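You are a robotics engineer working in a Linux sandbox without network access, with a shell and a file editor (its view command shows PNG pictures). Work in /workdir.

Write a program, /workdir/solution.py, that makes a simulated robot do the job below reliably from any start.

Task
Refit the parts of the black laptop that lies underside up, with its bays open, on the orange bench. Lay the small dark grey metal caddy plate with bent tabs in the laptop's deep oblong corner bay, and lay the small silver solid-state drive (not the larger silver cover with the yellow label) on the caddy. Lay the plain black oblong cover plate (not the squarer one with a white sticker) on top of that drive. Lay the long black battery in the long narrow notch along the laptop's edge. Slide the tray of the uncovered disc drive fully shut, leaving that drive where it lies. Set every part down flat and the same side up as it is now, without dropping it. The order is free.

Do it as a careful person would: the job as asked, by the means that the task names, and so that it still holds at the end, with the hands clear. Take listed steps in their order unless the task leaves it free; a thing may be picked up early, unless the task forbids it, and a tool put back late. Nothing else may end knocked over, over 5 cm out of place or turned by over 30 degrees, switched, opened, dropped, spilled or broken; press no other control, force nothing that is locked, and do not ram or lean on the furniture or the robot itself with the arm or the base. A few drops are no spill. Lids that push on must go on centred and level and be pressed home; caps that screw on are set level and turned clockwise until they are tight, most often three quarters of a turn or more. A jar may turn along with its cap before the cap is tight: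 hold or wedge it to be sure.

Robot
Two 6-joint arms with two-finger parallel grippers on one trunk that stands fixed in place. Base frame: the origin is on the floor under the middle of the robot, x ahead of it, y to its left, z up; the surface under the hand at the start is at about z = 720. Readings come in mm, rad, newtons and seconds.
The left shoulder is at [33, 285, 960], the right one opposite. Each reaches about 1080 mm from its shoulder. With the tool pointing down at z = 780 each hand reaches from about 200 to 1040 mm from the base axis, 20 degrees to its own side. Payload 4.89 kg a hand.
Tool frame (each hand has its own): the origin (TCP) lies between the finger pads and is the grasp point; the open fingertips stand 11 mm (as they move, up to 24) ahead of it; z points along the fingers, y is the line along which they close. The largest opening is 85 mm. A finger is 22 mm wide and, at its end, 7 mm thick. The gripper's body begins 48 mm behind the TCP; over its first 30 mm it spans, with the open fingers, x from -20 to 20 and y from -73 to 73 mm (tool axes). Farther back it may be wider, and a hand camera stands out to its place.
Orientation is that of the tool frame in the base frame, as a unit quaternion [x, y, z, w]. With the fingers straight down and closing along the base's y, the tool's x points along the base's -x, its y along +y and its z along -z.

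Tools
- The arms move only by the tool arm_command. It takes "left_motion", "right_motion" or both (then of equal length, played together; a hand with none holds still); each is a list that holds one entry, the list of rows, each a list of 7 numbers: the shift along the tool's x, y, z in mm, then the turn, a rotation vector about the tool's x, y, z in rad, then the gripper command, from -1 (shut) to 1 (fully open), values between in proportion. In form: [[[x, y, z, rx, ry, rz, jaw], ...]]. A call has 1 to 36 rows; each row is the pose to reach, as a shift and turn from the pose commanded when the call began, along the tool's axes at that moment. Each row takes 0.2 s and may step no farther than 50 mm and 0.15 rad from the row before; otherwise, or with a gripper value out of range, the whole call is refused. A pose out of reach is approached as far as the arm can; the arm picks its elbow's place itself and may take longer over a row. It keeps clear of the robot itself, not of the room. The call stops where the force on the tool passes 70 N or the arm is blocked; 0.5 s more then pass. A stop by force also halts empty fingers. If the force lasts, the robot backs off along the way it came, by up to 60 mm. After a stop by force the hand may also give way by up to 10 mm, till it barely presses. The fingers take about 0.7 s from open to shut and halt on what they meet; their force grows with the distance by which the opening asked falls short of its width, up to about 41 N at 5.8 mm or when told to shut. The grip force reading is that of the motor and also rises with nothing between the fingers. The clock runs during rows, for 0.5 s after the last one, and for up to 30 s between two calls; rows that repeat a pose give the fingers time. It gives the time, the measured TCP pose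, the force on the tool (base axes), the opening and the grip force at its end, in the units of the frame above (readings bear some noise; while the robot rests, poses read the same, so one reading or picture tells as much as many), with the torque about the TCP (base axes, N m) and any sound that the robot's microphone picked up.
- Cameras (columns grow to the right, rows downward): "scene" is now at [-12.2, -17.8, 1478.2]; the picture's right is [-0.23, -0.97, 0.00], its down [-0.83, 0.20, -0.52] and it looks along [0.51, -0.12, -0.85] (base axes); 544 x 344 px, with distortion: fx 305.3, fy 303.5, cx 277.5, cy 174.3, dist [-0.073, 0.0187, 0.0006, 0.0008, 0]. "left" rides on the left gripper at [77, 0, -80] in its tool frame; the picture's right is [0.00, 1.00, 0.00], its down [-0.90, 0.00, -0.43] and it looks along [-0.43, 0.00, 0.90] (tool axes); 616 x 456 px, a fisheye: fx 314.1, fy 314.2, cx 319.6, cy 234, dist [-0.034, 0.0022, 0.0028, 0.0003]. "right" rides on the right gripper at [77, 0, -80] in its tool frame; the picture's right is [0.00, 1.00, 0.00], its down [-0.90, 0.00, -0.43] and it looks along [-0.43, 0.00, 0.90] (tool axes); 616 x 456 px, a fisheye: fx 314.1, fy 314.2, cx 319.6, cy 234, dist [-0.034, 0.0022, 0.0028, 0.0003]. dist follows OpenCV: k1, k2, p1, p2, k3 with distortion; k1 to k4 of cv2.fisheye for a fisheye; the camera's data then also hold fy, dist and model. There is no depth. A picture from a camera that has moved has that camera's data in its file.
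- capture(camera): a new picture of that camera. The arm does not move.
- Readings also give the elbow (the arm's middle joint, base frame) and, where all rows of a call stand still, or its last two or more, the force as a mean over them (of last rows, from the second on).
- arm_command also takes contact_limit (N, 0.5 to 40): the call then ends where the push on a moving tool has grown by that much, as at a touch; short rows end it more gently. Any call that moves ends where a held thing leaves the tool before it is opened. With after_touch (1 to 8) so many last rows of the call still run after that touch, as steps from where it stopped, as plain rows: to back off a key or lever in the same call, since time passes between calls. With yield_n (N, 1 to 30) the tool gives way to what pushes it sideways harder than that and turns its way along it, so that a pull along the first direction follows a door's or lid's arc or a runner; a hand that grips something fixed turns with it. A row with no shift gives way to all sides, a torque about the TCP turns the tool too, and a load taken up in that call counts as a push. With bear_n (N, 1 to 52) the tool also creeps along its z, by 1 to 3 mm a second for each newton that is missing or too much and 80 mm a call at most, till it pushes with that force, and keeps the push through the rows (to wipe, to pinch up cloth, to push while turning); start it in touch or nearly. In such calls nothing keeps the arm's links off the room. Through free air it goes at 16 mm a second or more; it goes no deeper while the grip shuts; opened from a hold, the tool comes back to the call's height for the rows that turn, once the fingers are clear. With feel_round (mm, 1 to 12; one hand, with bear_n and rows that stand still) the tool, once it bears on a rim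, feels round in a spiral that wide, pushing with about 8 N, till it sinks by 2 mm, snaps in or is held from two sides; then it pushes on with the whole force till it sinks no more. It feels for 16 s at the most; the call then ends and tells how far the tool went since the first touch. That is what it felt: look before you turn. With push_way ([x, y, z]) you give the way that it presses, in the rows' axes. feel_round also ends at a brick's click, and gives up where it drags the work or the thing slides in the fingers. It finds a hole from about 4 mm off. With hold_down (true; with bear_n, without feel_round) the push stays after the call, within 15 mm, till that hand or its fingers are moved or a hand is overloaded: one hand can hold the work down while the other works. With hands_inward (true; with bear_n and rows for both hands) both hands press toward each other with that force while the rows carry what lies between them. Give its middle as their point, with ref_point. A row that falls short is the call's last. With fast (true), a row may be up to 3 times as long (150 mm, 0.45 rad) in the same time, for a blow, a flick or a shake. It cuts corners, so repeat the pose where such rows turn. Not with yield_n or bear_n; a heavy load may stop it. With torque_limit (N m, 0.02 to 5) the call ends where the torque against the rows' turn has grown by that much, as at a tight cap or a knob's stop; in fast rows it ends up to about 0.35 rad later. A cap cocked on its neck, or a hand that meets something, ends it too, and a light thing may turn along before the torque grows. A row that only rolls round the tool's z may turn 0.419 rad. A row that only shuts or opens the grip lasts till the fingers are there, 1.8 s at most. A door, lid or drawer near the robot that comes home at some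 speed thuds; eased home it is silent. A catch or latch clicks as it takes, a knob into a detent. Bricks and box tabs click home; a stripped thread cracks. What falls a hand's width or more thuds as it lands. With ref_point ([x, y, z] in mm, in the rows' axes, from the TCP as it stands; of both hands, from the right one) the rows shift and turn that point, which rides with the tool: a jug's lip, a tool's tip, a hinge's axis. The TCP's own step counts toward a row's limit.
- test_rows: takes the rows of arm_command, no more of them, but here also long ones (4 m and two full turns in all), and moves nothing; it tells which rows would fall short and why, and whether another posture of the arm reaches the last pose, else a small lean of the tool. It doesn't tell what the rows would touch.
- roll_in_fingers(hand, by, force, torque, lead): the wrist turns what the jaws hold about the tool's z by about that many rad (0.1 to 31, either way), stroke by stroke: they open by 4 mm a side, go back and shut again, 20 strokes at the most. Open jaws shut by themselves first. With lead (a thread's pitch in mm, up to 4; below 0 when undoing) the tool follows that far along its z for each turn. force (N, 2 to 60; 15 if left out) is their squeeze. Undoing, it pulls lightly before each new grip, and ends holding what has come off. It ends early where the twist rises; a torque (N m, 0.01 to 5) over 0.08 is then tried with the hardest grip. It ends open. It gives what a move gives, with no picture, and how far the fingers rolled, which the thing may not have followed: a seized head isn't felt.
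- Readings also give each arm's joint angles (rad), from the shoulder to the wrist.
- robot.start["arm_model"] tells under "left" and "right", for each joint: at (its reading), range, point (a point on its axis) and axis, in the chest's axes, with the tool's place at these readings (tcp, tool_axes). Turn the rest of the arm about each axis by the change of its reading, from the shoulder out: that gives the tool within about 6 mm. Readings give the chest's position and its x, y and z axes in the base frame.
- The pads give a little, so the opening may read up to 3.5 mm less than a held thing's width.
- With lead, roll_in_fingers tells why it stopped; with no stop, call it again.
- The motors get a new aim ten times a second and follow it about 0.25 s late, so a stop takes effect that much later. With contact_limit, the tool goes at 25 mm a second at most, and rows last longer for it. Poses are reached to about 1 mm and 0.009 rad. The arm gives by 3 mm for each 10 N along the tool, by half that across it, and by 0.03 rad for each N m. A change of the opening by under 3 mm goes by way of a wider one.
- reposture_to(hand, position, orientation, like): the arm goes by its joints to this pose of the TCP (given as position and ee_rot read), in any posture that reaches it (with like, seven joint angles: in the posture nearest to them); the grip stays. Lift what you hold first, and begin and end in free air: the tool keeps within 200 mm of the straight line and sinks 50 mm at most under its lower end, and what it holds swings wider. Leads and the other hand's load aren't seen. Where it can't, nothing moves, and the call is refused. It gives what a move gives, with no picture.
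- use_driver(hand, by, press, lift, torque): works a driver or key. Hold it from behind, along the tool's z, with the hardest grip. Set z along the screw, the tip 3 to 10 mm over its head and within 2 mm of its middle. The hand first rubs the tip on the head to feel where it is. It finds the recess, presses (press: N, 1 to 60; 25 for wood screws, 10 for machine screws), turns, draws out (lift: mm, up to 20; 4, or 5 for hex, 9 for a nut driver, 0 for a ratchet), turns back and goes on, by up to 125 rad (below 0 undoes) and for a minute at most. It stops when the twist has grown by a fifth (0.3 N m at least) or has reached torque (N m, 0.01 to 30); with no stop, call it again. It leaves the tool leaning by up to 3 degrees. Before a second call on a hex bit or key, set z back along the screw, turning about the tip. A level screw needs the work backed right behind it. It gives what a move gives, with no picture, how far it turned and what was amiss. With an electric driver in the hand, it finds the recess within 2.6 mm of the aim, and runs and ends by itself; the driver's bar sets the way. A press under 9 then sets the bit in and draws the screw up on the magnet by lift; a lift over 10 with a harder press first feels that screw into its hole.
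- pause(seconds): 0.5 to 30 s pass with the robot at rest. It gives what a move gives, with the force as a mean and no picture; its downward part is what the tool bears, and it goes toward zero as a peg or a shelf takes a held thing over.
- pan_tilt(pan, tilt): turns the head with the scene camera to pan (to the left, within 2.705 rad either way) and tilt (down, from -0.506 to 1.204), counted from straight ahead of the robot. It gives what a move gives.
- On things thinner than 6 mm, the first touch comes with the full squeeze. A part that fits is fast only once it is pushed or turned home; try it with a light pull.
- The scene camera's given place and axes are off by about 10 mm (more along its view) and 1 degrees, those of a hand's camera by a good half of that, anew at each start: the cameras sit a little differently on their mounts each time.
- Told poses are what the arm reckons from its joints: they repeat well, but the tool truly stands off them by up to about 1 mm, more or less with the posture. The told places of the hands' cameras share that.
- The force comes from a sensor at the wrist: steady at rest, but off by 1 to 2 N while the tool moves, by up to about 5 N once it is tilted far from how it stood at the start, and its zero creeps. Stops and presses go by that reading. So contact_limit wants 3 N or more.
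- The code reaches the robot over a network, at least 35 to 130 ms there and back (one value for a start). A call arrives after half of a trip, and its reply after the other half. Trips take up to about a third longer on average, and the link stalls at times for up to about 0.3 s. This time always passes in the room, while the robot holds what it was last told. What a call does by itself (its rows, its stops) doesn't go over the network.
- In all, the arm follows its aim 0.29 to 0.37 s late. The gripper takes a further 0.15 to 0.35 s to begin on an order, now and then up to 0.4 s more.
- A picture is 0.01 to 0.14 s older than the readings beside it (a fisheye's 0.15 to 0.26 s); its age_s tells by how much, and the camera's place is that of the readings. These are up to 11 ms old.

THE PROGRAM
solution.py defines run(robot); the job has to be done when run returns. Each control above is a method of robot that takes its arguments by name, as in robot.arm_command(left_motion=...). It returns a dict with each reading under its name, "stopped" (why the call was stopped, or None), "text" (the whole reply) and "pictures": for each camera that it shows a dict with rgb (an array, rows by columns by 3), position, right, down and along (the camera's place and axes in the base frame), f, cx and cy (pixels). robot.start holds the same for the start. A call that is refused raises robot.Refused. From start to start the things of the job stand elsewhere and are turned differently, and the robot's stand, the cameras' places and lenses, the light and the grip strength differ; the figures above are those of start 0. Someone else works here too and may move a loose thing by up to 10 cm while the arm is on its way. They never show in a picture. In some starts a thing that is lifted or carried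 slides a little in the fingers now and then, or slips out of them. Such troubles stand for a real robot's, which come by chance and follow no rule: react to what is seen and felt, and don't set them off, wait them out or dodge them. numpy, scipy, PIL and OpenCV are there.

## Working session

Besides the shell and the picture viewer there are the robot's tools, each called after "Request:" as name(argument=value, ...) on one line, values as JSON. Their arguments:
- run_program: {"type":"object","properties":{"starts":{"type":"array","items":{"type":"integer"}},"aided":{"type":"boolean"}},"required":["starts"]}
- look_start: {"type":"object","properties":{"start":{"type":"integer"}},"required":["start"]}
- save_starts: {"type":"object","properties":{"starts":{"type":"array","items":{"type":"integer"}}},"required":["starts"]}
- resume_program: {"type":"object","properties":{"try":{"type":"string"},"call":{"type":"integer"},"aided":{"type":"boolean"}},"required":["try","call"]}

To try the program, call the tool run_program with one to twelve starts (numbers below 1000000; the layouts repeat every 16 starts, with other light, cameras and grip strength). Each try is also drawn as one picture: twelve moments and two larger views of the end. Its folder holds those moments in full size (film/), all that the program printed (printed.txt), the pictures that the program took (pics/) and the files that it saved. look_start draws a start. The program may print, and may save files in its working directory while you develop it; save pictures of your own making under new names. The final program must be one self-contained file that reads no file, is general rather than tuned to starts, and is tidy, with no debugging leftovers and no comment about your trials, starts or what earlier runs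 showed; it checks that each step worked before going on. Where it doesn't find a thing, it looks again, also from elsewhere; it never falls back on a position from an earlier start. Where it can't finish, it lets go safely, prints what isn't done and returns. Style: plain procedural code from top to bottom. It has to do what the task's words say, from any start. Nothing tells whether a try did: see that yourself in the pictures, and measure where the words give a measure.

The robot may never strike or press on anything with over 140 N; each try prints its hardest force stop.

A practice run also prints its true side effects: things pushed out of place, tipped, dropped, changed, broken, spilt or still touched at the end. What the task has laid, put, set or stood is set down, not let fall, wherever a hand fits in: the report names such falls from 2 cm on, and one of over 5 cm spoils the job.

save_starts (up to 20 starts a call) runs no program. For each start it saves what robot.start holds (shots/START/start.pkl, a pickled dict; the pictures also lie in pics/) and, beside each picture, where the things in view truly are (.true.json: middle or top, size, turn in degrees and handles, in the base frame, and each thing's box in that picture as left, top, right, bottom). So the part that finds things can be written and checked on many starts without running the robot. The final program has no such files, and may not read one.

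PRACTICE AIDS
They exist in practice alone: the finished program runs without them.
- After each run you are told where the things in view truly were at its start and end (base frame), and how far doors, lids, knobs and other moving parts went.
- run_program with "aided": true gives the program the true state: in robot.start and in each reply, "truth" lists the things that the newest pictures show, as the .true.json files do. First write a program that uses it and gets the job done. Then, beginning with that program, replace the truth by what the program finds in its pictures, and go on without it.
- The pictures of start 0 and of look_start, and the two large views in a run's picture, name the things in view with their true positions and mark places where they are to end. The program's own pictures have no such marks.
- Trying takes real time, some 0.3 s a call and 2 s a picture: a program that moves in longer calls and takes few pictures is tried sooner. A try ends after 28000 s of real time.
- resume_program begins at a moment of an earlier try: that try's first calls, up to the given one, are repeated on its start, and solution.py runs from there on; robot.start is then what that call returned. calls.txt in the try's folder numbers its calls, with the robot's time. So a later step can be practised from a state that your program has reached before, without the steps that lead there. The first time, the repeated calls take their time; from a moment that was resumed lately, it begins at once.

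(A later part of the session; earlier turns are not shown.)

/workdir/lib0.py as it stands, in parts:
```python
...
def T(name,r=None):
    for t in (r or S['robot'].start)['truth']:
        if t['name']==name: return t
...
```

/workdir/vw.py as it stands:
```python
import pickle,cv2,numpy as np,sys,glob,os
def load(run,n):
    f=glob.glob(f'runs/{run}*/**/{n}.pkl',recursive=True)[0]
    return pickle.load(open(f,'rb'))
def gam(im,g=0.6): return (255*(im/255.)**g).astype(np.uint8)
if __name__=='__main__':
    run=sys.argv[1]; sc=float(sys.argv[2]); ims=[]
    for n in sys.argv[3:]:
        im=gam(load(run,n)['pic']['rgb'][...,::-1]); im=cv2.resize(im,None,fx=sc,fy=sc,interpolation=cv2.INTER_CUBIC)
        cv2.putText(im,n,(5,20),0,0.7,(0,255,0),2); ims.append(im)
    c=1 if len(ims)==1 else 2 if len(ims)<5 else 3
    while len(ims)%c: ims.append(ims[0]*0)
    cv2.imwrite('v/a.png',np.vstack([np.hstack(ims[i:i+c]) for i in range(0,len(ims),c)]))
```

View /workdir/v/b.png

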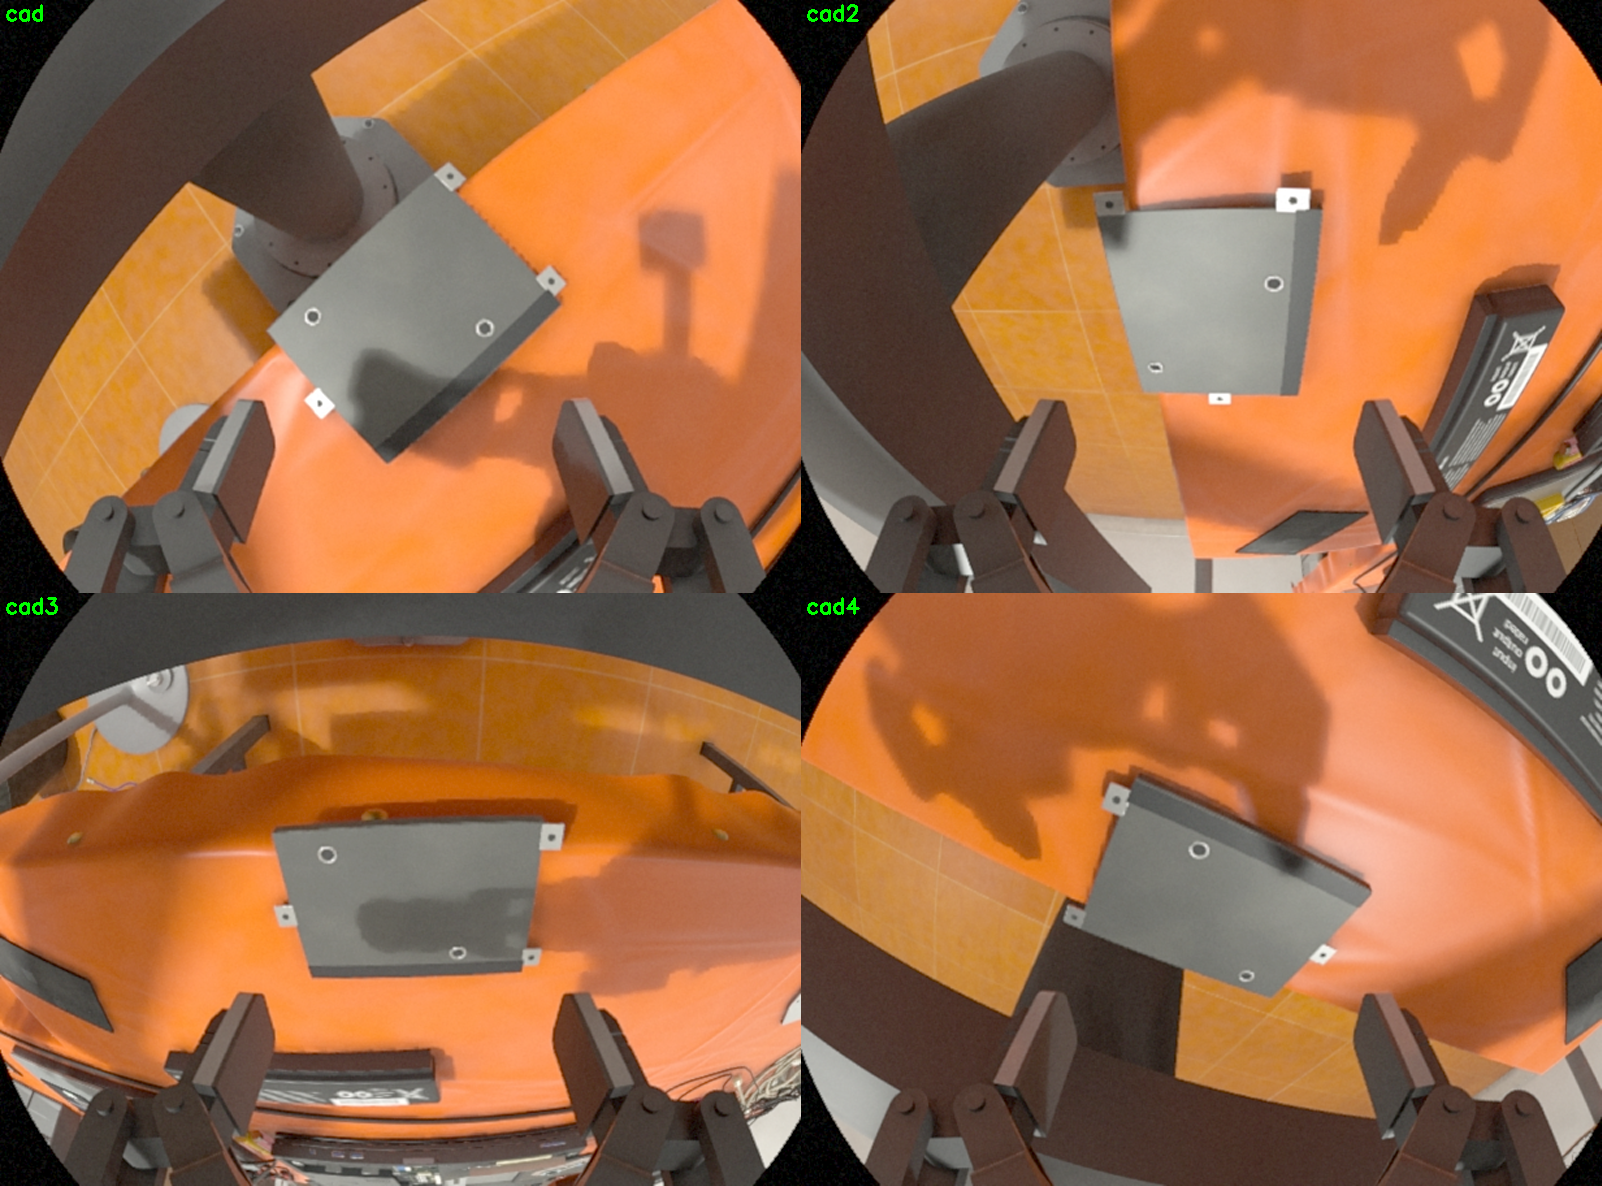

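View /workdir/v/c.png

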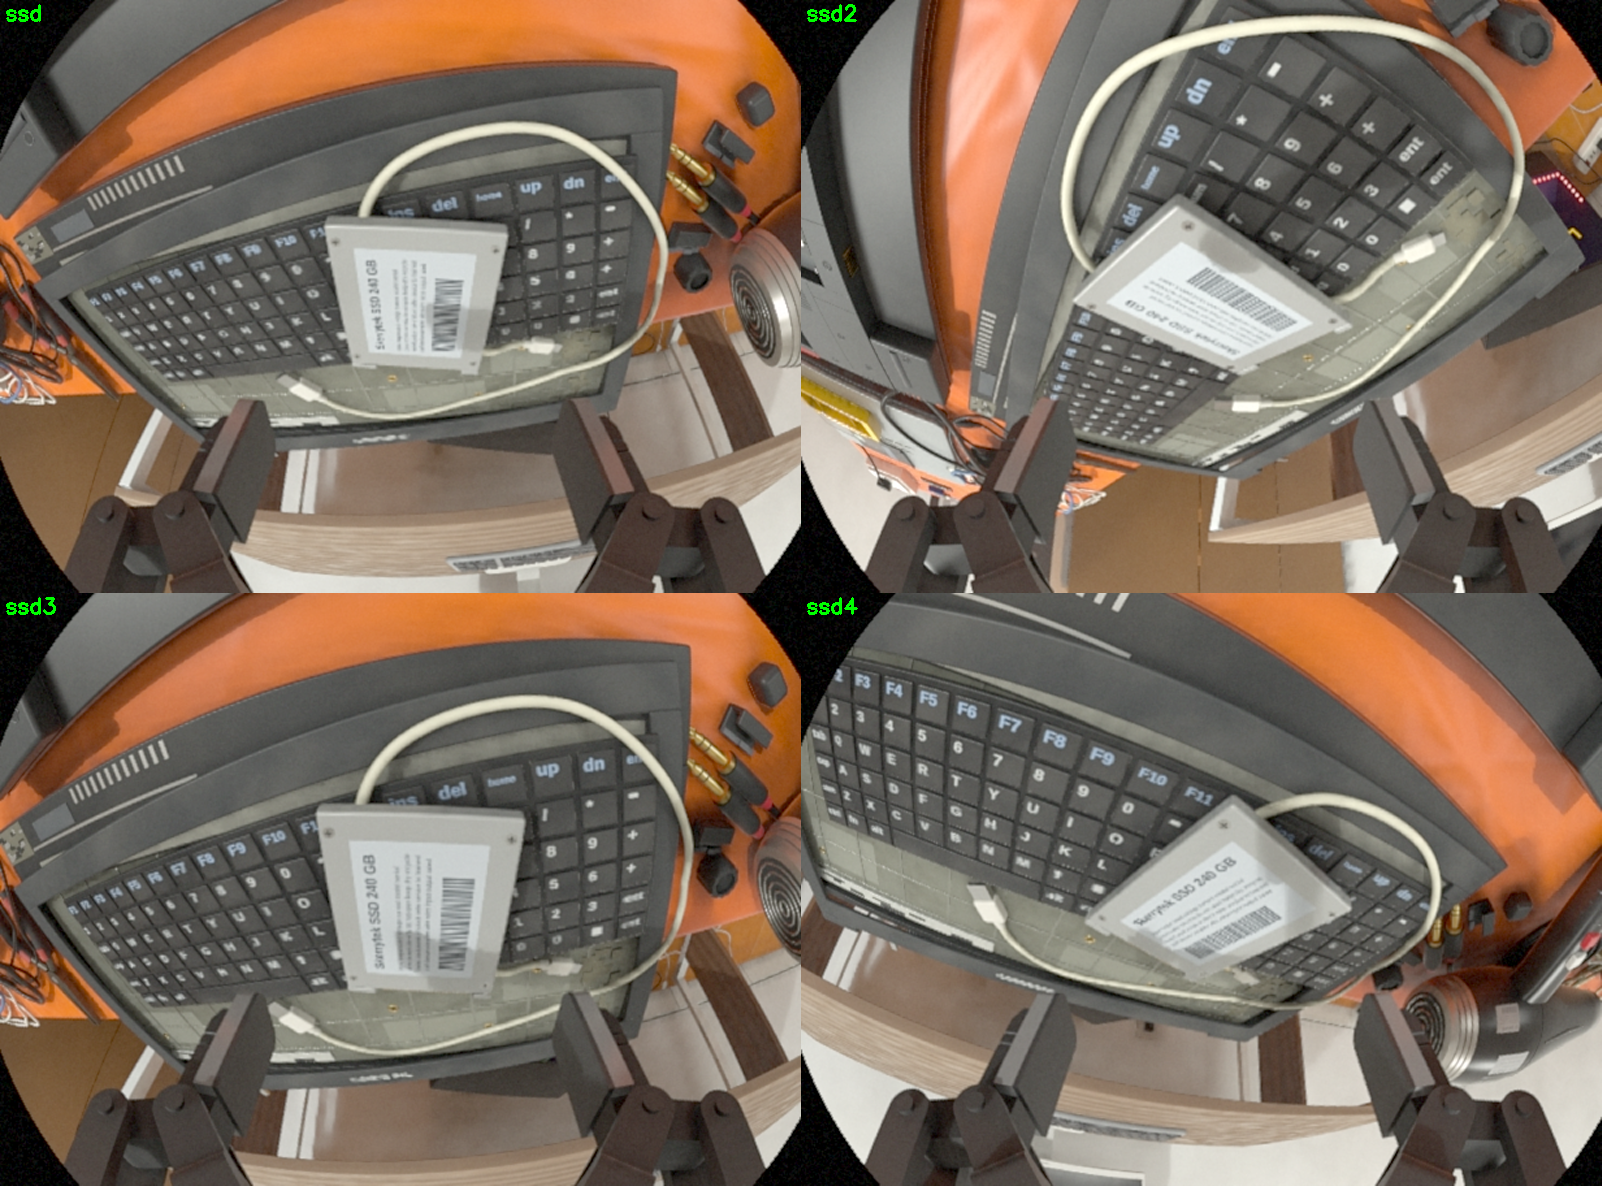

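View /workdir/v/d.png

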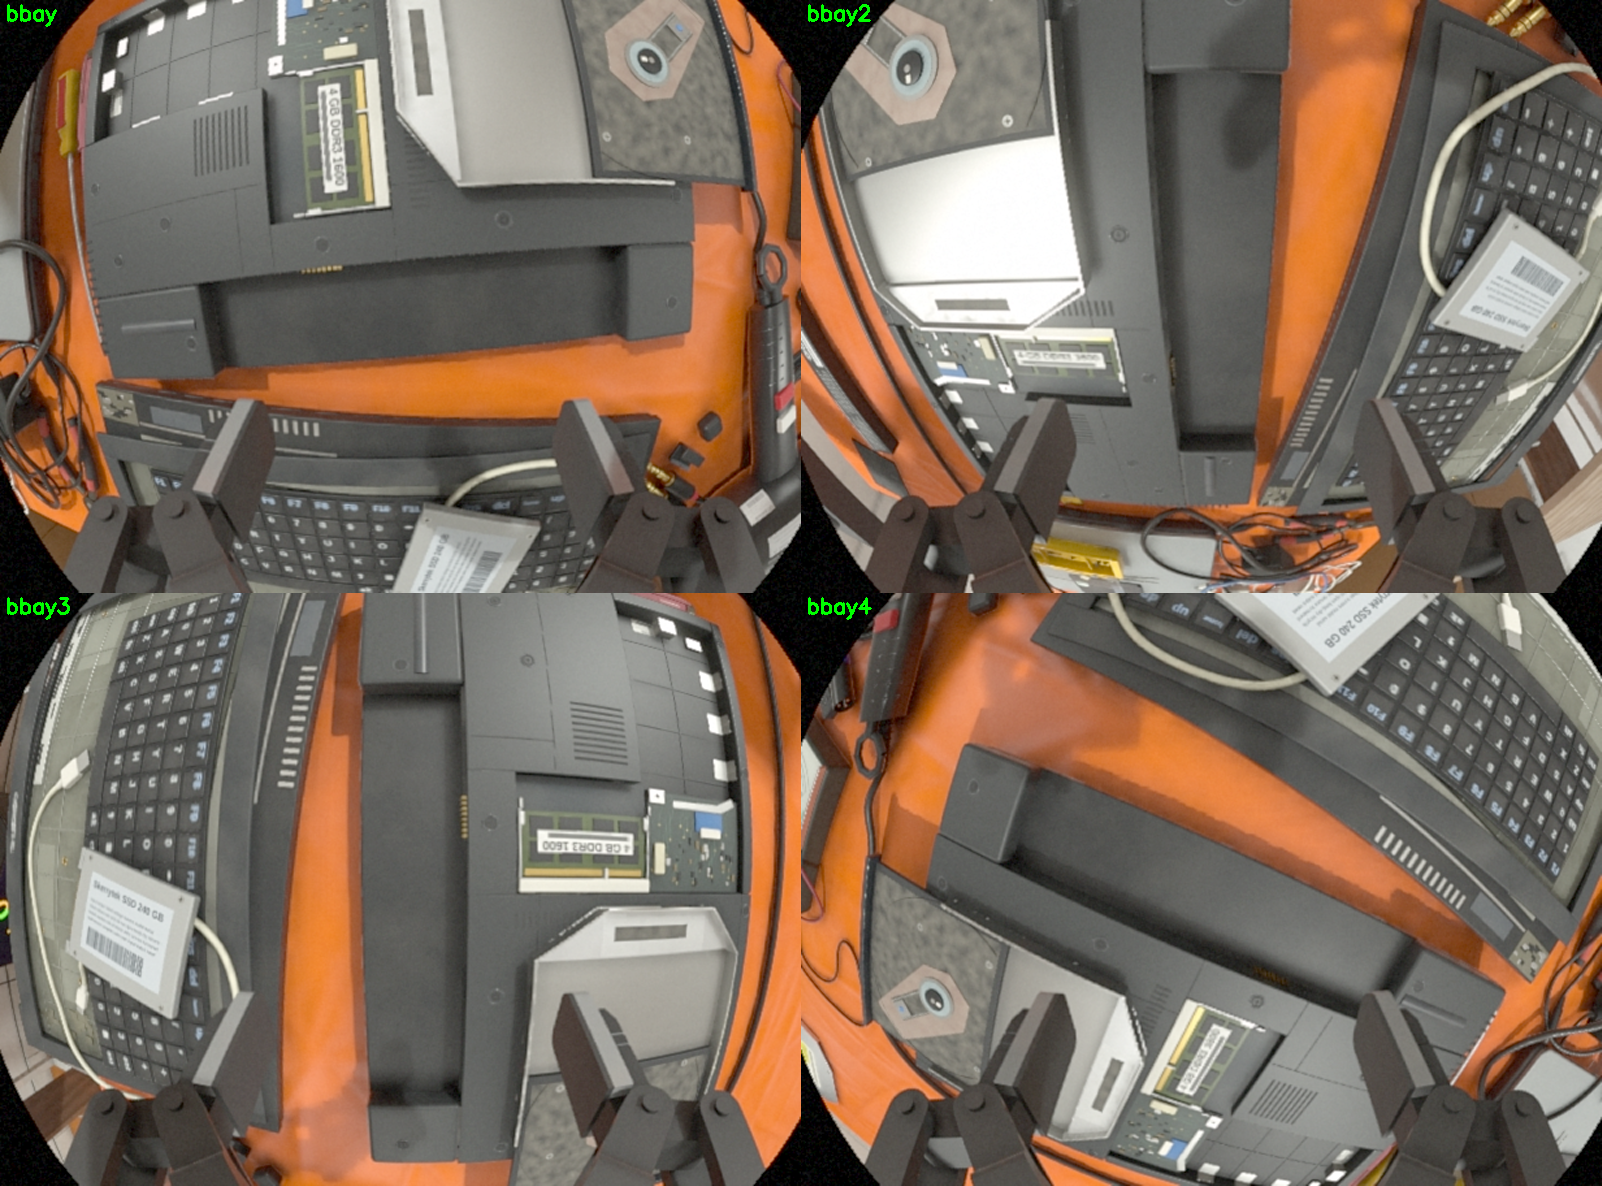

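```bash
cd /workdir; python3 vw.py 003 1.0 bat bat2 bat3 bat4 cov cov2; cp v/a.png v/b.png;  python3 vw.py 003 1.3 tray tray2 tray3 tray4; cp v/a.png v/c.png; python3 vw.py 003 1.3 bay bay2 bay3 bay4; cp v/a.png v/d.png
```

```text
(no output)
```

View /workdir/v/b.png

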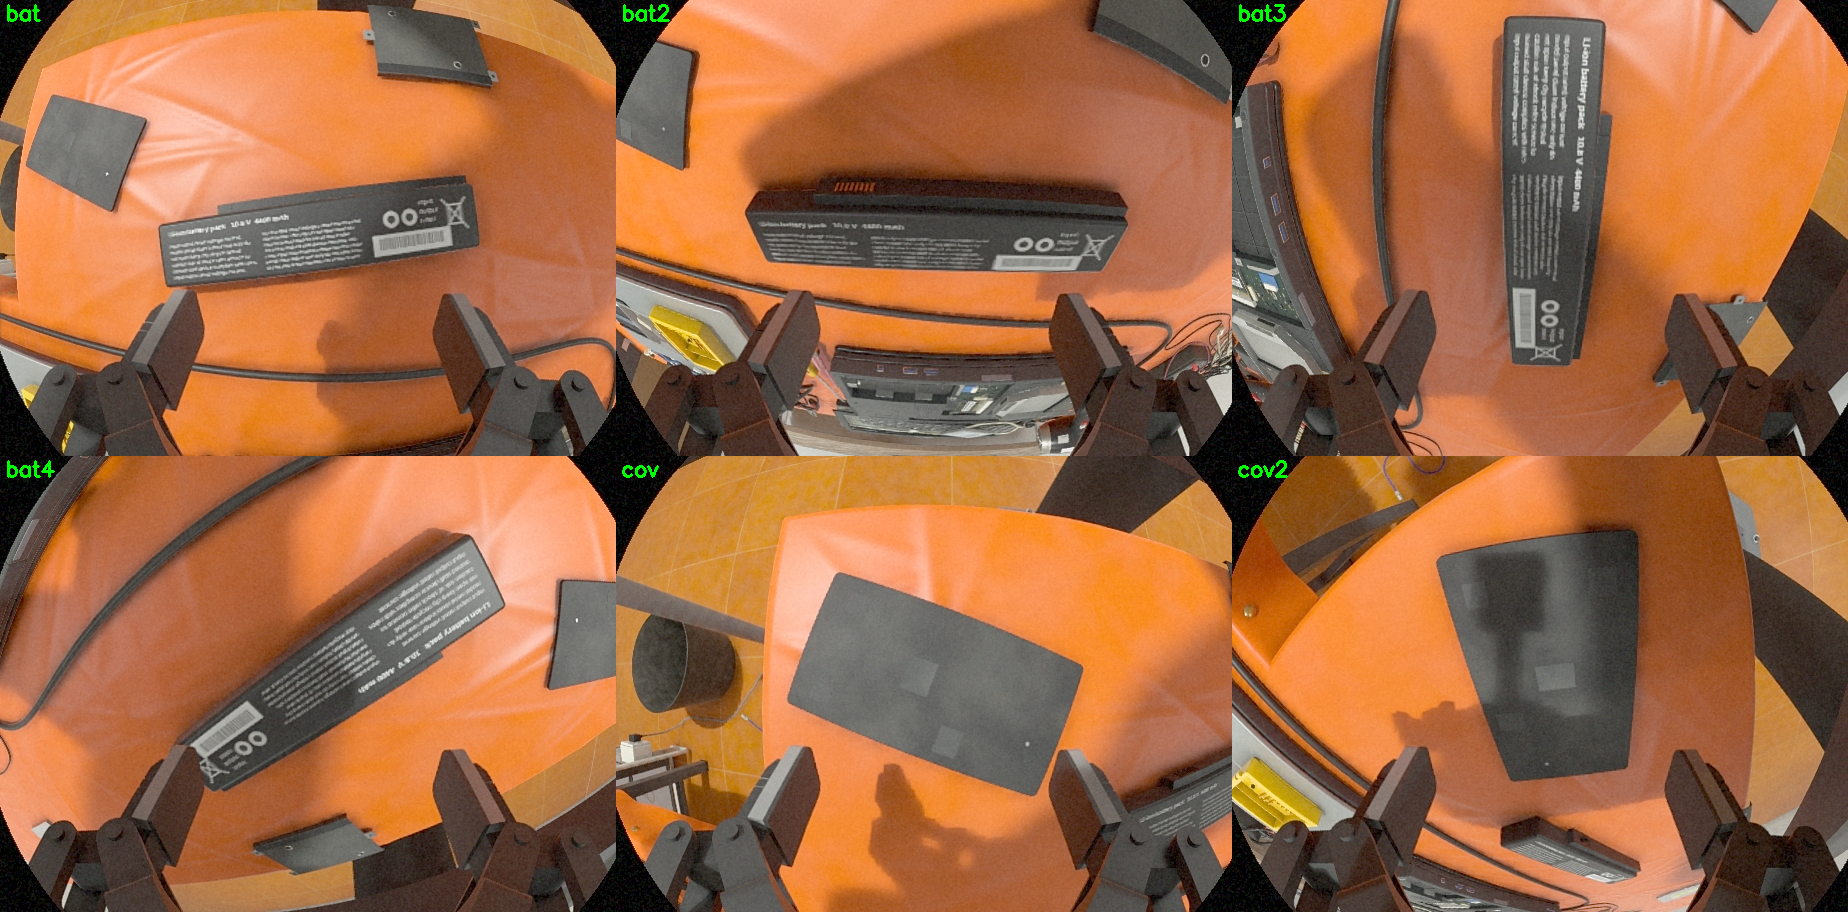

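View /workdir/v/c.png

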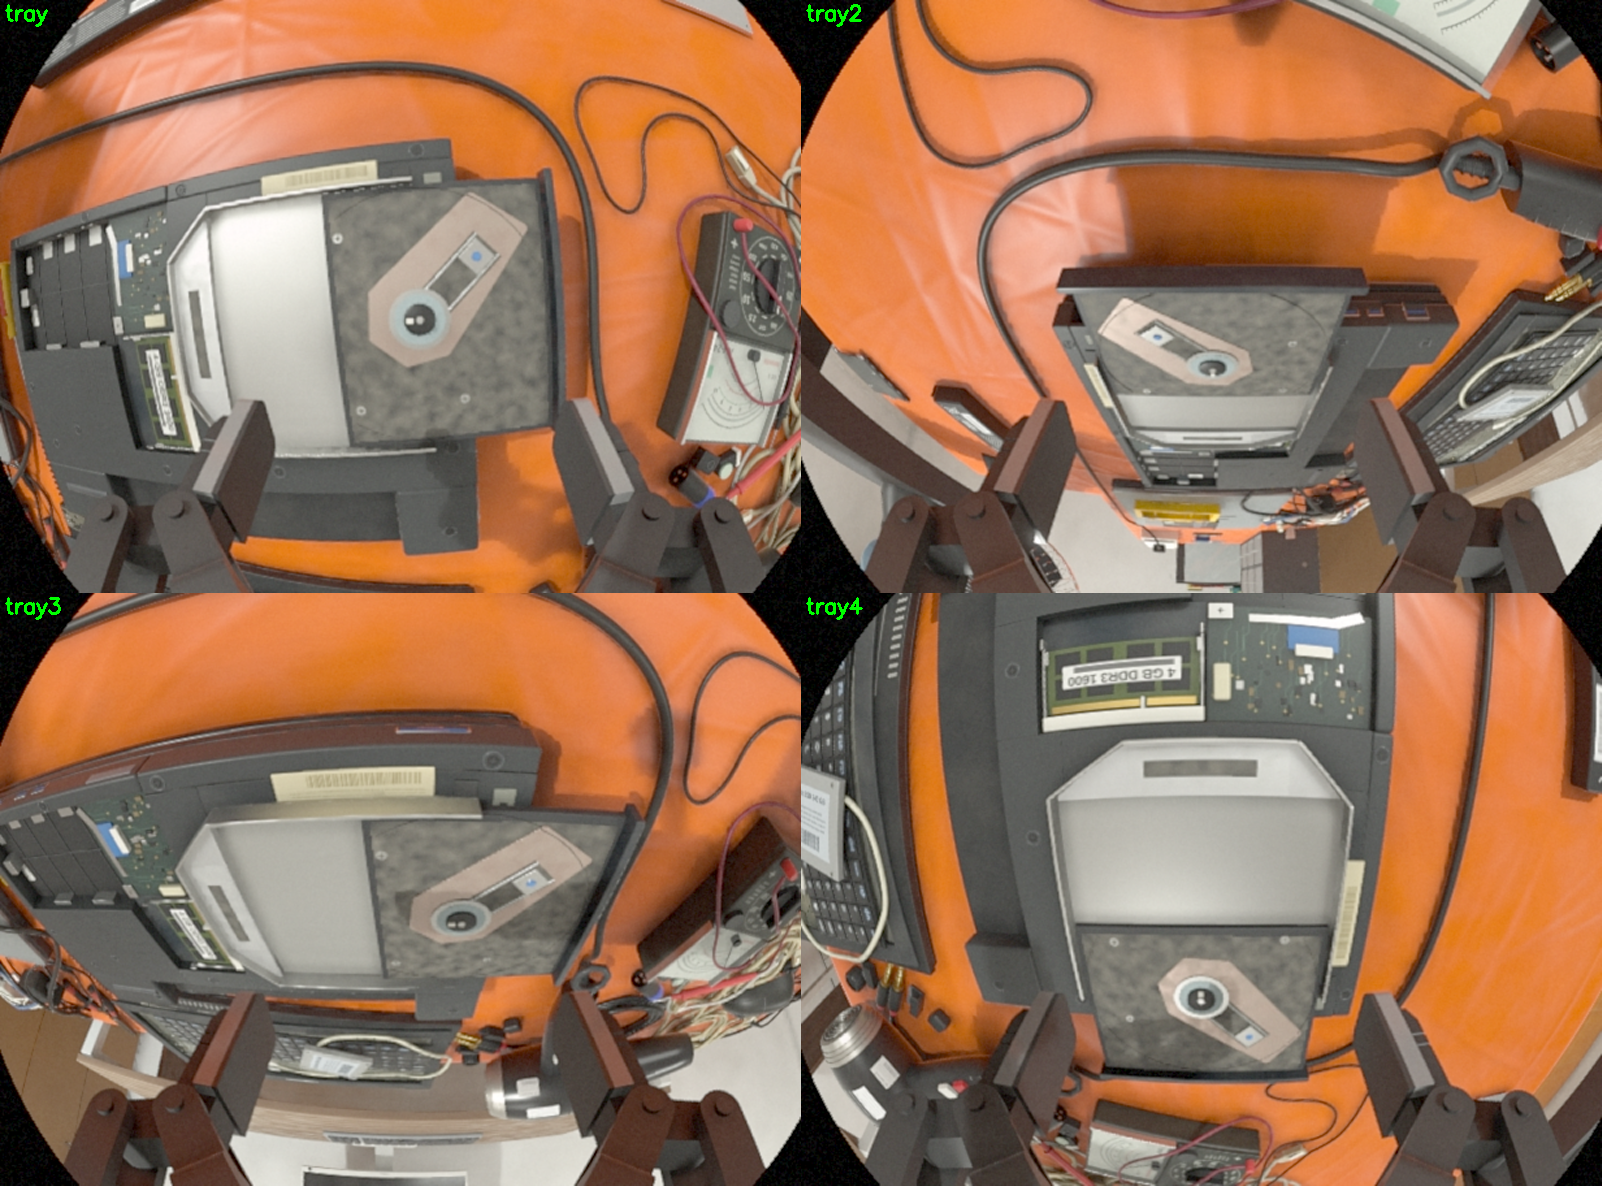

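View /workdir/v/d.png

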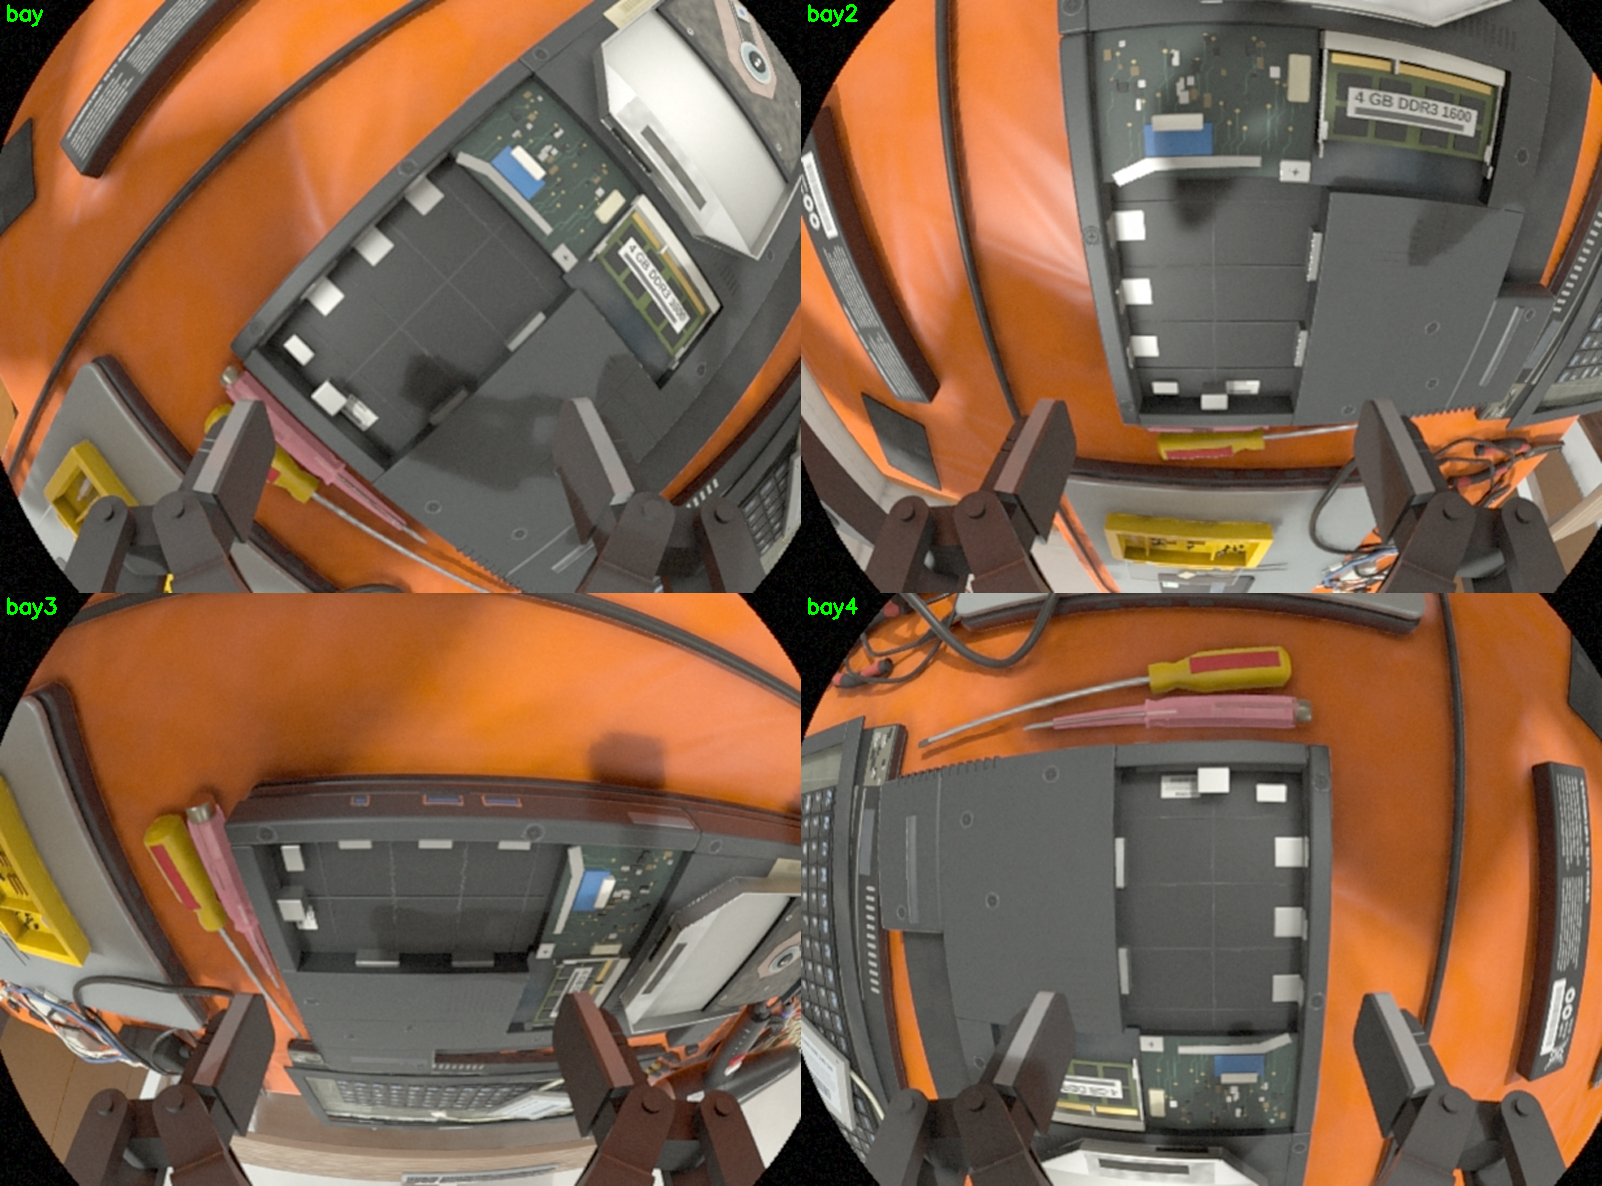

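```bash
cd /workdir; cat > geo.py <<'E'
import numpy as np,cv2,pickle
from scipy.spatial.transform import Rotation as Rot
from scipy.optimize import least_squares
from vw import load,gam
def cam(pic,fix=np.zeros(6)):
    A=np.array([pic['right'],pic['down'],pic['along']],float).T
    u,_,vt=np.linalg.svd(A); A=u@vt
    return dict(pic,C=np.array(pic['position'])+A@fix[:3],A=A@Rot.from_rotvec(fix[3:]).as_matrix())
def proj(c,P):
    q=(np.asarray(P,float)-c['C'])@c['A']; x,y,z=q[...,0],q[...,1],q[...,2]; k=c['dist']
    if c['model']=='fisheye':
        r=np.hypot(x,y)+1e-9; t=np.arctan2(r,z); t2=t*t
        s=t*(1+t2*(k[0]+t2*(k[1]+t2*(k[2]+t2*k[3]))))/r; u,v=x*s,y*s
    else:
        x,y=x/z,y/z; r2=x*x+y*y; s=1+r2*(k[0]+r2*(k[1]+r2*k[4]))
        u=x*s+2*k[2]*x*y+k[3]*(r2+2*x*x); v=y*s+k[2]*(r2+2*y*y)+2*k[3]*x*y
    return np.stack([c['f']*u+c['cx'],c['fy']*v+c['cy']],-1)
def rays(c,uv):
    uv=np.asarray(uv,float); x=(uv[...,0]-c['cx'])/c['f']; y=(uv[...,1]-c['cy'])/c['fy']; k=c['dist']
    d=np.hypot(x,y)+1e-12; t=d.copy()
    for i in range(8):
        t2=t*t; t=d/(1+t2*(k[0]+t2*(k[1]+t2*(k[2]+t2*k[3]))))
    return np.stack([x/d*np.sin(t),y/d*np.sin(t),np.cos(t)],-1)@c['A'].T
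def hit(c,uv,z):
    d=rays(c,uv); return c['C']+d*((z-c['C'][2])/d[...,2])[...,None]
def grid(o,ex,ey,w,h,res):
    u,v=np.meshgrid((np.arange(int(w/res))-(int(w/res)-1)/2)*res,(np.arange(int(h/res))-(int(h/res)-1)/2)*res)
    return np.array(o,float)+u[...,None]*ex+v[...,None]*ey
def warp(c,G,img=None):
    uv=proj(c,G).astype(np.float32)
    return cv2.remap(c['rgb'] if img is None else img,uv[...,0],uv[...,1],cv2.INTER_CUBIC),uv
def valid(c,uv):
    u,v=uv[...,0],uv[...,1]
    ok=(u>4)&(u<611)&(v>4)&(v<451)&(np.hypot(u-c['cx'],v-c['cy'])<305)
    fin=(v>290)&(np.abs(np.abs(u-c['cx'])-150)<60+(v-290)*0.9)&(np.abs(u-c['cx'])>95)
    return ok&~fin
def tri(cs,uvs):
    M=np.zeros((3,3));b=np.zeros(3)
    for c,uv in zip(cs,uvs):
        d=rays(c,uv); N=np.eye(3)-np.outer(d,d); M+=N; b+=N@c['C']
    return np.linalg.solve(M,b)
E
cat > ba.py <<'E'
from geo import *
import itertools,sys
def matches(cs,o,w,h,res=0.6):
    G=grid(o,np.array([0,-1.,0]),np.array([-1.,0,0]),w,h,res)
    F=[];sift=cv2.SIFT_create(contrastThreshold=0.02)
    for c in cs:
        im,uv=warp(c,G); g=cv2.cvtColor(gam(im),cv2.COLOR_RGB2GRAY)
        m=valid(c,uv)&(np.linalg.norm(G-c['C'],axis=-1)<1.6*(c['C'][2]-o[2]))
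        m=cv2.erode(m.astype(np.uint8),np.ones((15,15)))
        p=cv2.goodFeaturesToTrack(cv2.GaussianBlur(g,(0,0),1),400,0.01,8,mask=m,blockSize=7)
        F.append((g,m,uv,p))
    out=[]
    for i,j in itertools.combinations(range(len(cs)),2):
        g,m,uv,p=F[i]; g2,m2,uv2,_=F[j]
        if p is None: continue
        for x,y in p[:,0].astype(int):
            r=10;s=25
            if not(r+s<x<g.shape[1]-r-s-1 and r+s<y<g.shape[0]-r-s-1) or not m2[y,x]: continue
            sc=cv2.matchTemplate(g2[y-r-s:y+r+s+1,x-r-s:x+r+s+1],g[y-r:y+r+1,x-r:x+r+1],cv2.TM_CCOEFF_NORMED)
            b,a=np.unravel_index(sc.argmax(),sc.shape)
            if sc[b,a]<0.9 or min(a,b)==0 or max(a,b)==2*s: continue
            s2=sc.copy(); s2[max(b-3,0):b+4,max(a-3,0):a+4]=-1
            if s2.max()>sc[b,a]-0.06: continue
            dx=0.5*(sc[b,a-1]-sc[b,a+1])/(sc[b,a-1]-2*sc[b,a]+sc[b,a+1]); dy=0.5*(sc[b-1,a]-sc[b+1,a])/(sc[b-1,a]-2*sc[b,a]+sc[b+1,a])
            P=G[y,x]+res*((a-s+dx)*np.array([0,-1,0])+(b-s+dy)*np.array([-1,0,0]))
            out.append((i,j,uv[y,x],proj(cs[j],P)))
    return out
def solve(pics,M,verbose=True):
    I=np.array([m[0] for m in M]);J=np.array([m[1] for m in M])
    c0=dict(pics[0],A=np.eye(3))
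    d1=rays(c0,np.array([m[2] for m in M]));d2=rays(c0,np.array([m[3] for m in M]))
    def res(x):
        cs=[cam(p,np.r_[x[:3],x[3:6]/1000]) for p in pics]
        A=np.array([c['A'] for c in cs]);C=np.array([c['C'] for c in cs])
        a=np.einsum('nij,nj->ni',A[I],d1);b=np.einsum('nij,nj->ni',A[J],d2)
        n=np.cross(a,b);n/=np.linalg.norm(n,axis=1)[:,None]
        return np.r_[((C[J]-C[I])*n).sum(1),x[:6]/60]
    r=least_squares(res,np.zeros(6),loss='soft_l1',f_scale=1); r=least_squares(res,r.x,loss='cauchy',f_scale=0.4)
    if verbose: print(len(M),r.x.round(2),np.median(abs(res(np.zeros(6)))),np.median(abs(r.fun)),np.sqrt(np.diag(np.linalg.inv(r.jac.T@r.jac))).round(2))
    return np.r_[r.x[:3],r.x[3:]/1000]
if __name__=='__main__':
    N='lap1 lap2 bay bay2 bay3 bay4 bbay bbay2 bbay3 bbay4 tray tray2 tray3 tray4'.split()
    pics=[load('003',n)['pic'] for n in N]
    fix=np.zeros(6)
    for it in range(2):
        M=matches([cam(p,fix) for p in pics],[700,50,750],460,340); fix=solve(pics,M)
    np.save('fixL0.npy',fix)
    for sub in ([0,1,2,3,4,5],[6,7,8,9],[10,11,12,13],[2,5,3],[0,1,5]):
        solve(pics,[m for m in M if m[0] in sub and m[1] in sub])
E
time python3 ba.py
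```

```text
2019 [  1.16  -5.76   3.76 -10.64  -1.14   2.34] 1.5043926965277974 0.19569762438814653 [0.11 0.13 0.19 0.51 0.5  0.34]
1955 [  1.19  -5.79   3.82 -10.66  -1.25   2.13] 1.5293803333825267 0.19132475465111298 [0.11 0.13 0.2  0.52 0.49 0.34]
559 [ 1.17 -5.22  3.61 -9.64 -1.56  2.15] 0.8762751866841896 0.16877460187283688 [0.19 0.38 0.57 1.53 0.99 1.74]
183 [ 1.43 -4.35 46.2  -7.61 -3.83 -1.55] 1.660078322629899 0.09158227713210809 [ 0.48  1.27 38.27  3.21  3.27 16.22]
69 [  0.67  -5.39   4.56 -10.99  -0.35   1.81] 2.0093506948439326 0.1078118266896686 [ 1.98  1.73  4.44  8.86  6.92 21.43]
145 [ -0.49  -2.69  63.14  -3.9    8.3  -14.57] 1.4035960460884729 0.13548596441283067 [ 1.08  1.71 41.52  7.44 10.07 26.17]
201 [  1.95  -4.51  -0.65 -10.8   -3.54   5.23] 0.5121183524238635 0.14530609636983272 [ 6.    4.47 16.39  6.07 14.89 48.07]
real	0m5.610s
user	0m5.217s
sys	0m0.992s
```

```bash
cd /workdir; cat > sweep.py <<'E'
from geo import *
def sweep(cs,o,ex,ey,w,h,res,zs,win=5):
    best=None
    gs=[cv2.GaussianBlur(gam(c['rgb']),(0,0),0.6) for c in cs]
    cost=[];cols=[]
    for z in zs:
        G=grid([o[0],o[1],z],ex,ey,w,h,res); I=[];W=[]
        for c,g in zip(cs,gs):
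            im,uv=warp(c,G,g); d=G-c['C']; dist=np.linalg.norm(d,axis=-1); cos=-d[...,2]/dist
            W.append(valid(c,uv)*(cos>0.6)*cos**2/(dist/170)**2); I.append(im.astype(np.float32))
        I=np.array(I);W=np.array(W,np.float32); g=np.log(I.mean(-1)+20)
        hp=np.array([x-cv2.GaussianBlur(x,(0,0),4) for x in g])
        m=(hp*W).sum(0)/(W.sum(0)+1e-9); v=(np.abs(hp-m)*W).sum(0)/(W.sum(0)+1e-9); e=(np.abs(hp)*W).sum(0)/(W.sum(0)+1e-9)
        cost.append(cv2.GaussianBlur(v,(0,0),win/2)/(cv2.GaussianBlur(e,(0,0),win/2)+0.002)); cols.append(((I*W[...,None]).sum(0)/(W.sum(0)[...,None]+1e-9)).astype(np.uint8))
    return np.array(cost),np.array(cols)
def axes(im,w,h,res,c0=(0,0),st=10):
    im=np.ascontiguousarray(im)
    for u in range(-400,400,st):
        x=int(round((u-c0[0])/res+(im.shape[1]-1)/2))
        if 0<=x<im.shape[1]:
            cv2.line(im,(x,0),(x,6),(0,255,0)); 
            if u%(2*st)==0: cv2.putText(im,str(u),(x-10,18),0,0.4,(0,255,0))
        y=int(round((u-c0[1])/res+(im.shape[0]-1)/2))
        if 0<=y<im.shape[0]:
            cv2.line(im,(0,y),(6,y),(0,255,0))
            if u%(2*st)==0: cv2.putText(im,str(u),(8,y+4),0,0.4,(0,255,0))
    return im
a=np.radians(5); EU=np.array([-np.sin(a),np.cos(a),0]); EV=np.array([np.cos(a),np.sin(a),0]); O=np.array([640,-74,0.])
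if __name__=='__main__':
    fix=np.load('fixL0.npy')
    N='lap1 lap2 bay bay2 bay3 bay4 bbay bbay2 bbay3 bbay4 tray tray2 tray3 tray4'.split()
    cs=[cam(load('003',n)['pic'],fix) for n in N]
    zs=np.arange(718,768,1.)
    c0=(130,60)
    cost,cols=sweep(cs,O+EU*c0[0]+EV*c0[1],EU,EV,440,280,0.5,zs,7)
    k=cost.argmin(0); im=np.take_along_axis(cols,k[None,...,None],0)[0]
    np.savez('sw.npz',k=k,c=cost.min(0))
    d=cv2.applyColorMap((k*5).astype(np.uint8),cv2.COLORMAP_TURBO); d[cost.min(0)>0.6]=0
    d[-12:,:500]=cv2.applyColorMap((np.arange(500)//10*5).astype(np.uint8)[None],cv2.COLORMAP_TURBO)
    for z in range(720,768,5): cv2.putText(d,str(z),((z-718)*10-5,545),0,0.4,(255,255,255))
    cv2.imwrite('v/a.png',np.vstack([np.hstack([axes(im[...,::-1],0,0,0.5,c0),axes(d,0,0,0.5,c0)]),np.hstack([axes(cols[34][...,::-1],0,0,0.5,c0),axes(cols[21][...,::-1],0,0,0.5,c0)])]))
E
time python3 sweep.py
```

```text
real	1m9.190s
user	1m8.826s
sys	0m4.956s
```

View /workdir/v/a.png

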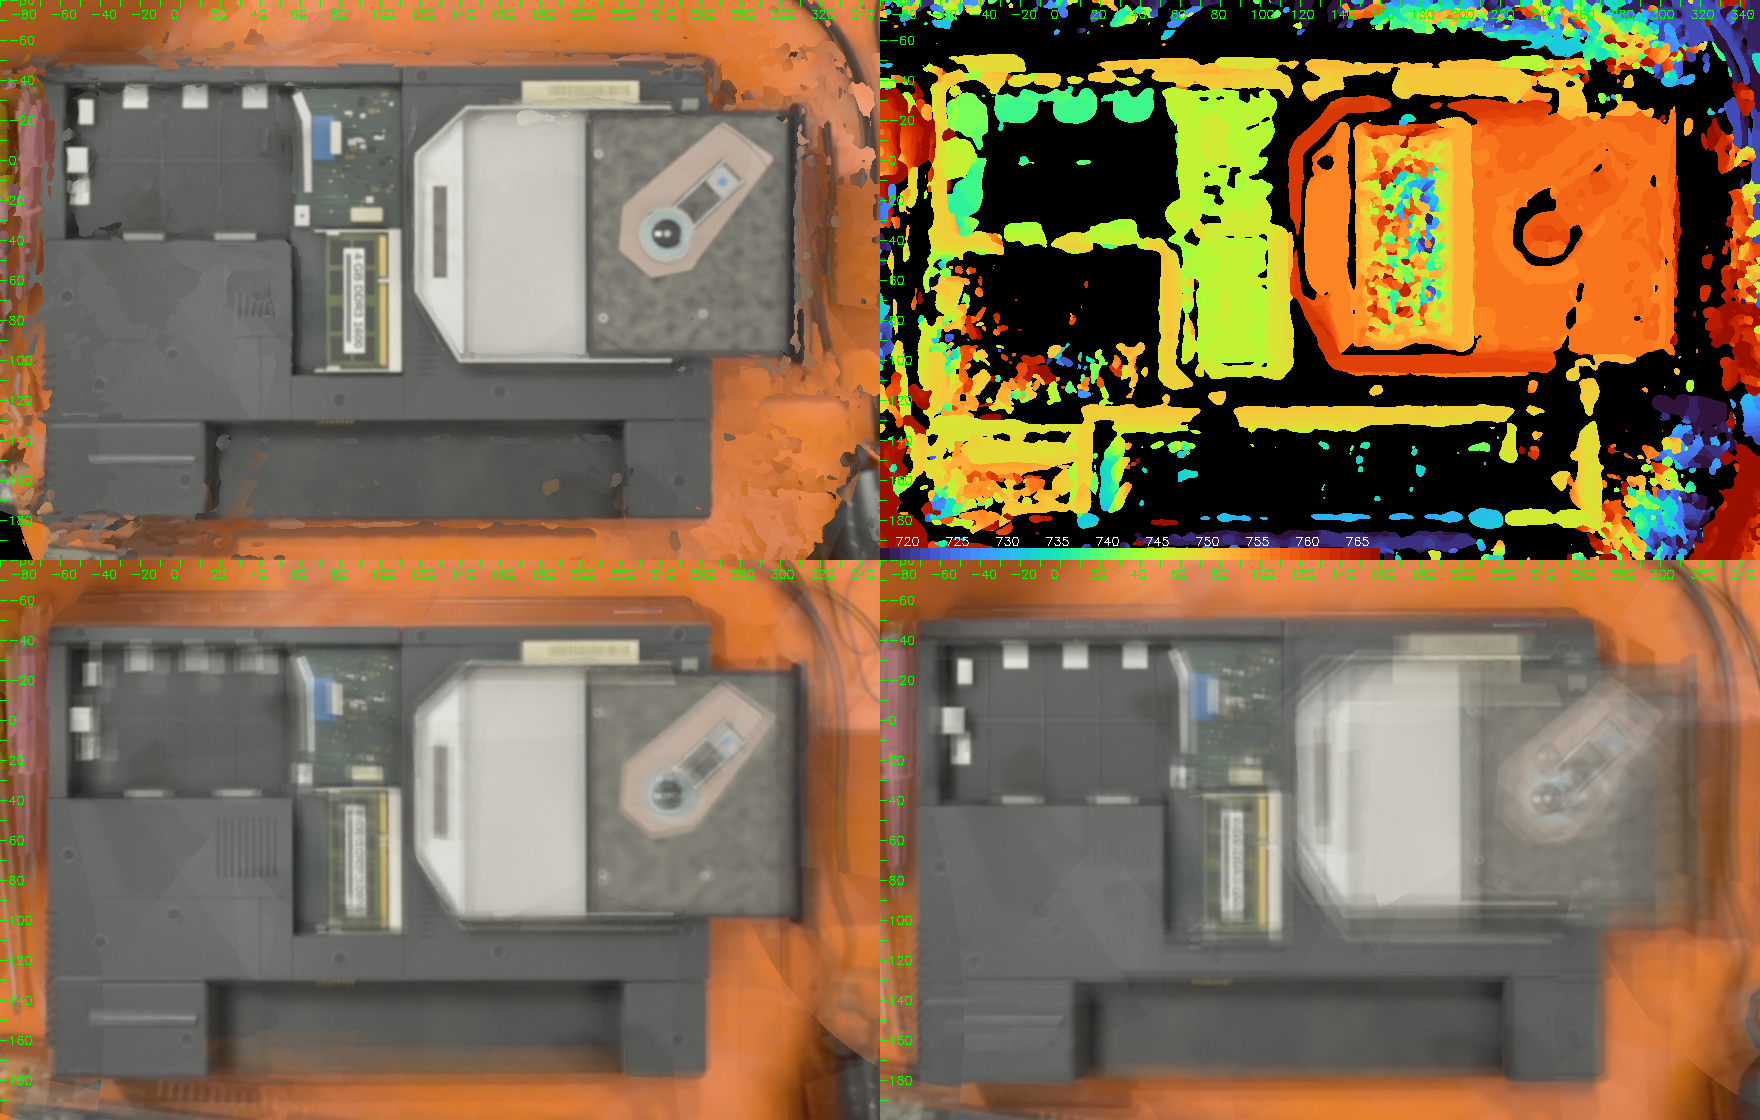

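```bash
cd /workdir; cat > m2.py <<'E'
from ba import *; from sweep import *
pics=[load('002',n)['pic'] for n in 'lap bay bay2 bay3 bbay tray ssd'.split()]; n0=len(pics)
pb=[load('003',n)['pic'] for n in 'bat bat2 bat3 bat4'.split()]
M=matches([cam(p) for p in pics],[700,50,750],460,340)
M+=[(i+n0,j+n0,a,b) for i,j,a,b in matches([cam(p) for p in pb],[416,-76,740],300,160)]
fixR=solve(pics+pb,M); np.save('fixR0.npy',fixR); fixL=np.load('fixL0.npy')
def show(names,fix,o,yaw,w,h,zs,res=0.25):
    cs=[cam(load('003',n)['pic'],fix) for n in names.split()]
    a=np.radians(yaw); ex=np.array([np.cos(a),np.sin(a),0]); ey=np.array([np.sin(a),-np.cos(a),0])
    cost,cols=sweep(cs,o,ex,ey,w,h,res,zs,9)
    k=cost.argmin(0); im=np.take_along_axis(cols,k[None,...,None],0)[0]
    n=len(zs); d=cv2.applyColorMap((k*255//n).astype(np.uint8),cv2.COLORMAP_TURBO); d[cost.min(0)>0.6]=0
    d[-12:,:400]=cv2.applyColorMap((np.arange(400)*255//400).astype(np.uint8)[None],cv2.COLORMAP_TURBO)
    for i in range(0,n,4): cv2.putText(d,'%g'%zs[i],(i*400//n,d.shape[0]-15),0,0.4,(255,255,255))
    return np.hstack([axes(im[...,::-1],0,0,res),axes(d,0,0,res)])
A=show('cad cad2 cad3 cad4',fixL,[266,9],93,130,100,np.arange(714,730,.5))
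B=show('ssd ssd2 ssd3 ssd4 bbay3',fixL,[948,83],-13,130,100,np.arange(738,762,.75))
C=show('bay bay2 bay3 bay4',fixL,[640,-74],-85,130,100,np.arange(736,756,.5))
cv2.imwrite('v/a.png',np.vstack([A,B,C]))
A=show('bat bat2 bat3 bat4',fixR,[416,-76],98,220,70,np.arange(718,744,1))
B=show('cov cov2',fixR,[344,-287],70,220,90,np.arange(718,728,.5))
cv2.imwrite('v/b.png',np.vstack([A,B]))
E
time python3 m2.py
```

```text
494 [ -0.83   1.99  11.75  -2.34   6.29 -11.88] 1.9686218707811118 0.25216127031923996 [0.24 0.35 0.84 1.34 1.18 0.86]
real	0m30.478s
user	0m31.430s
sys	0m1.189s
```

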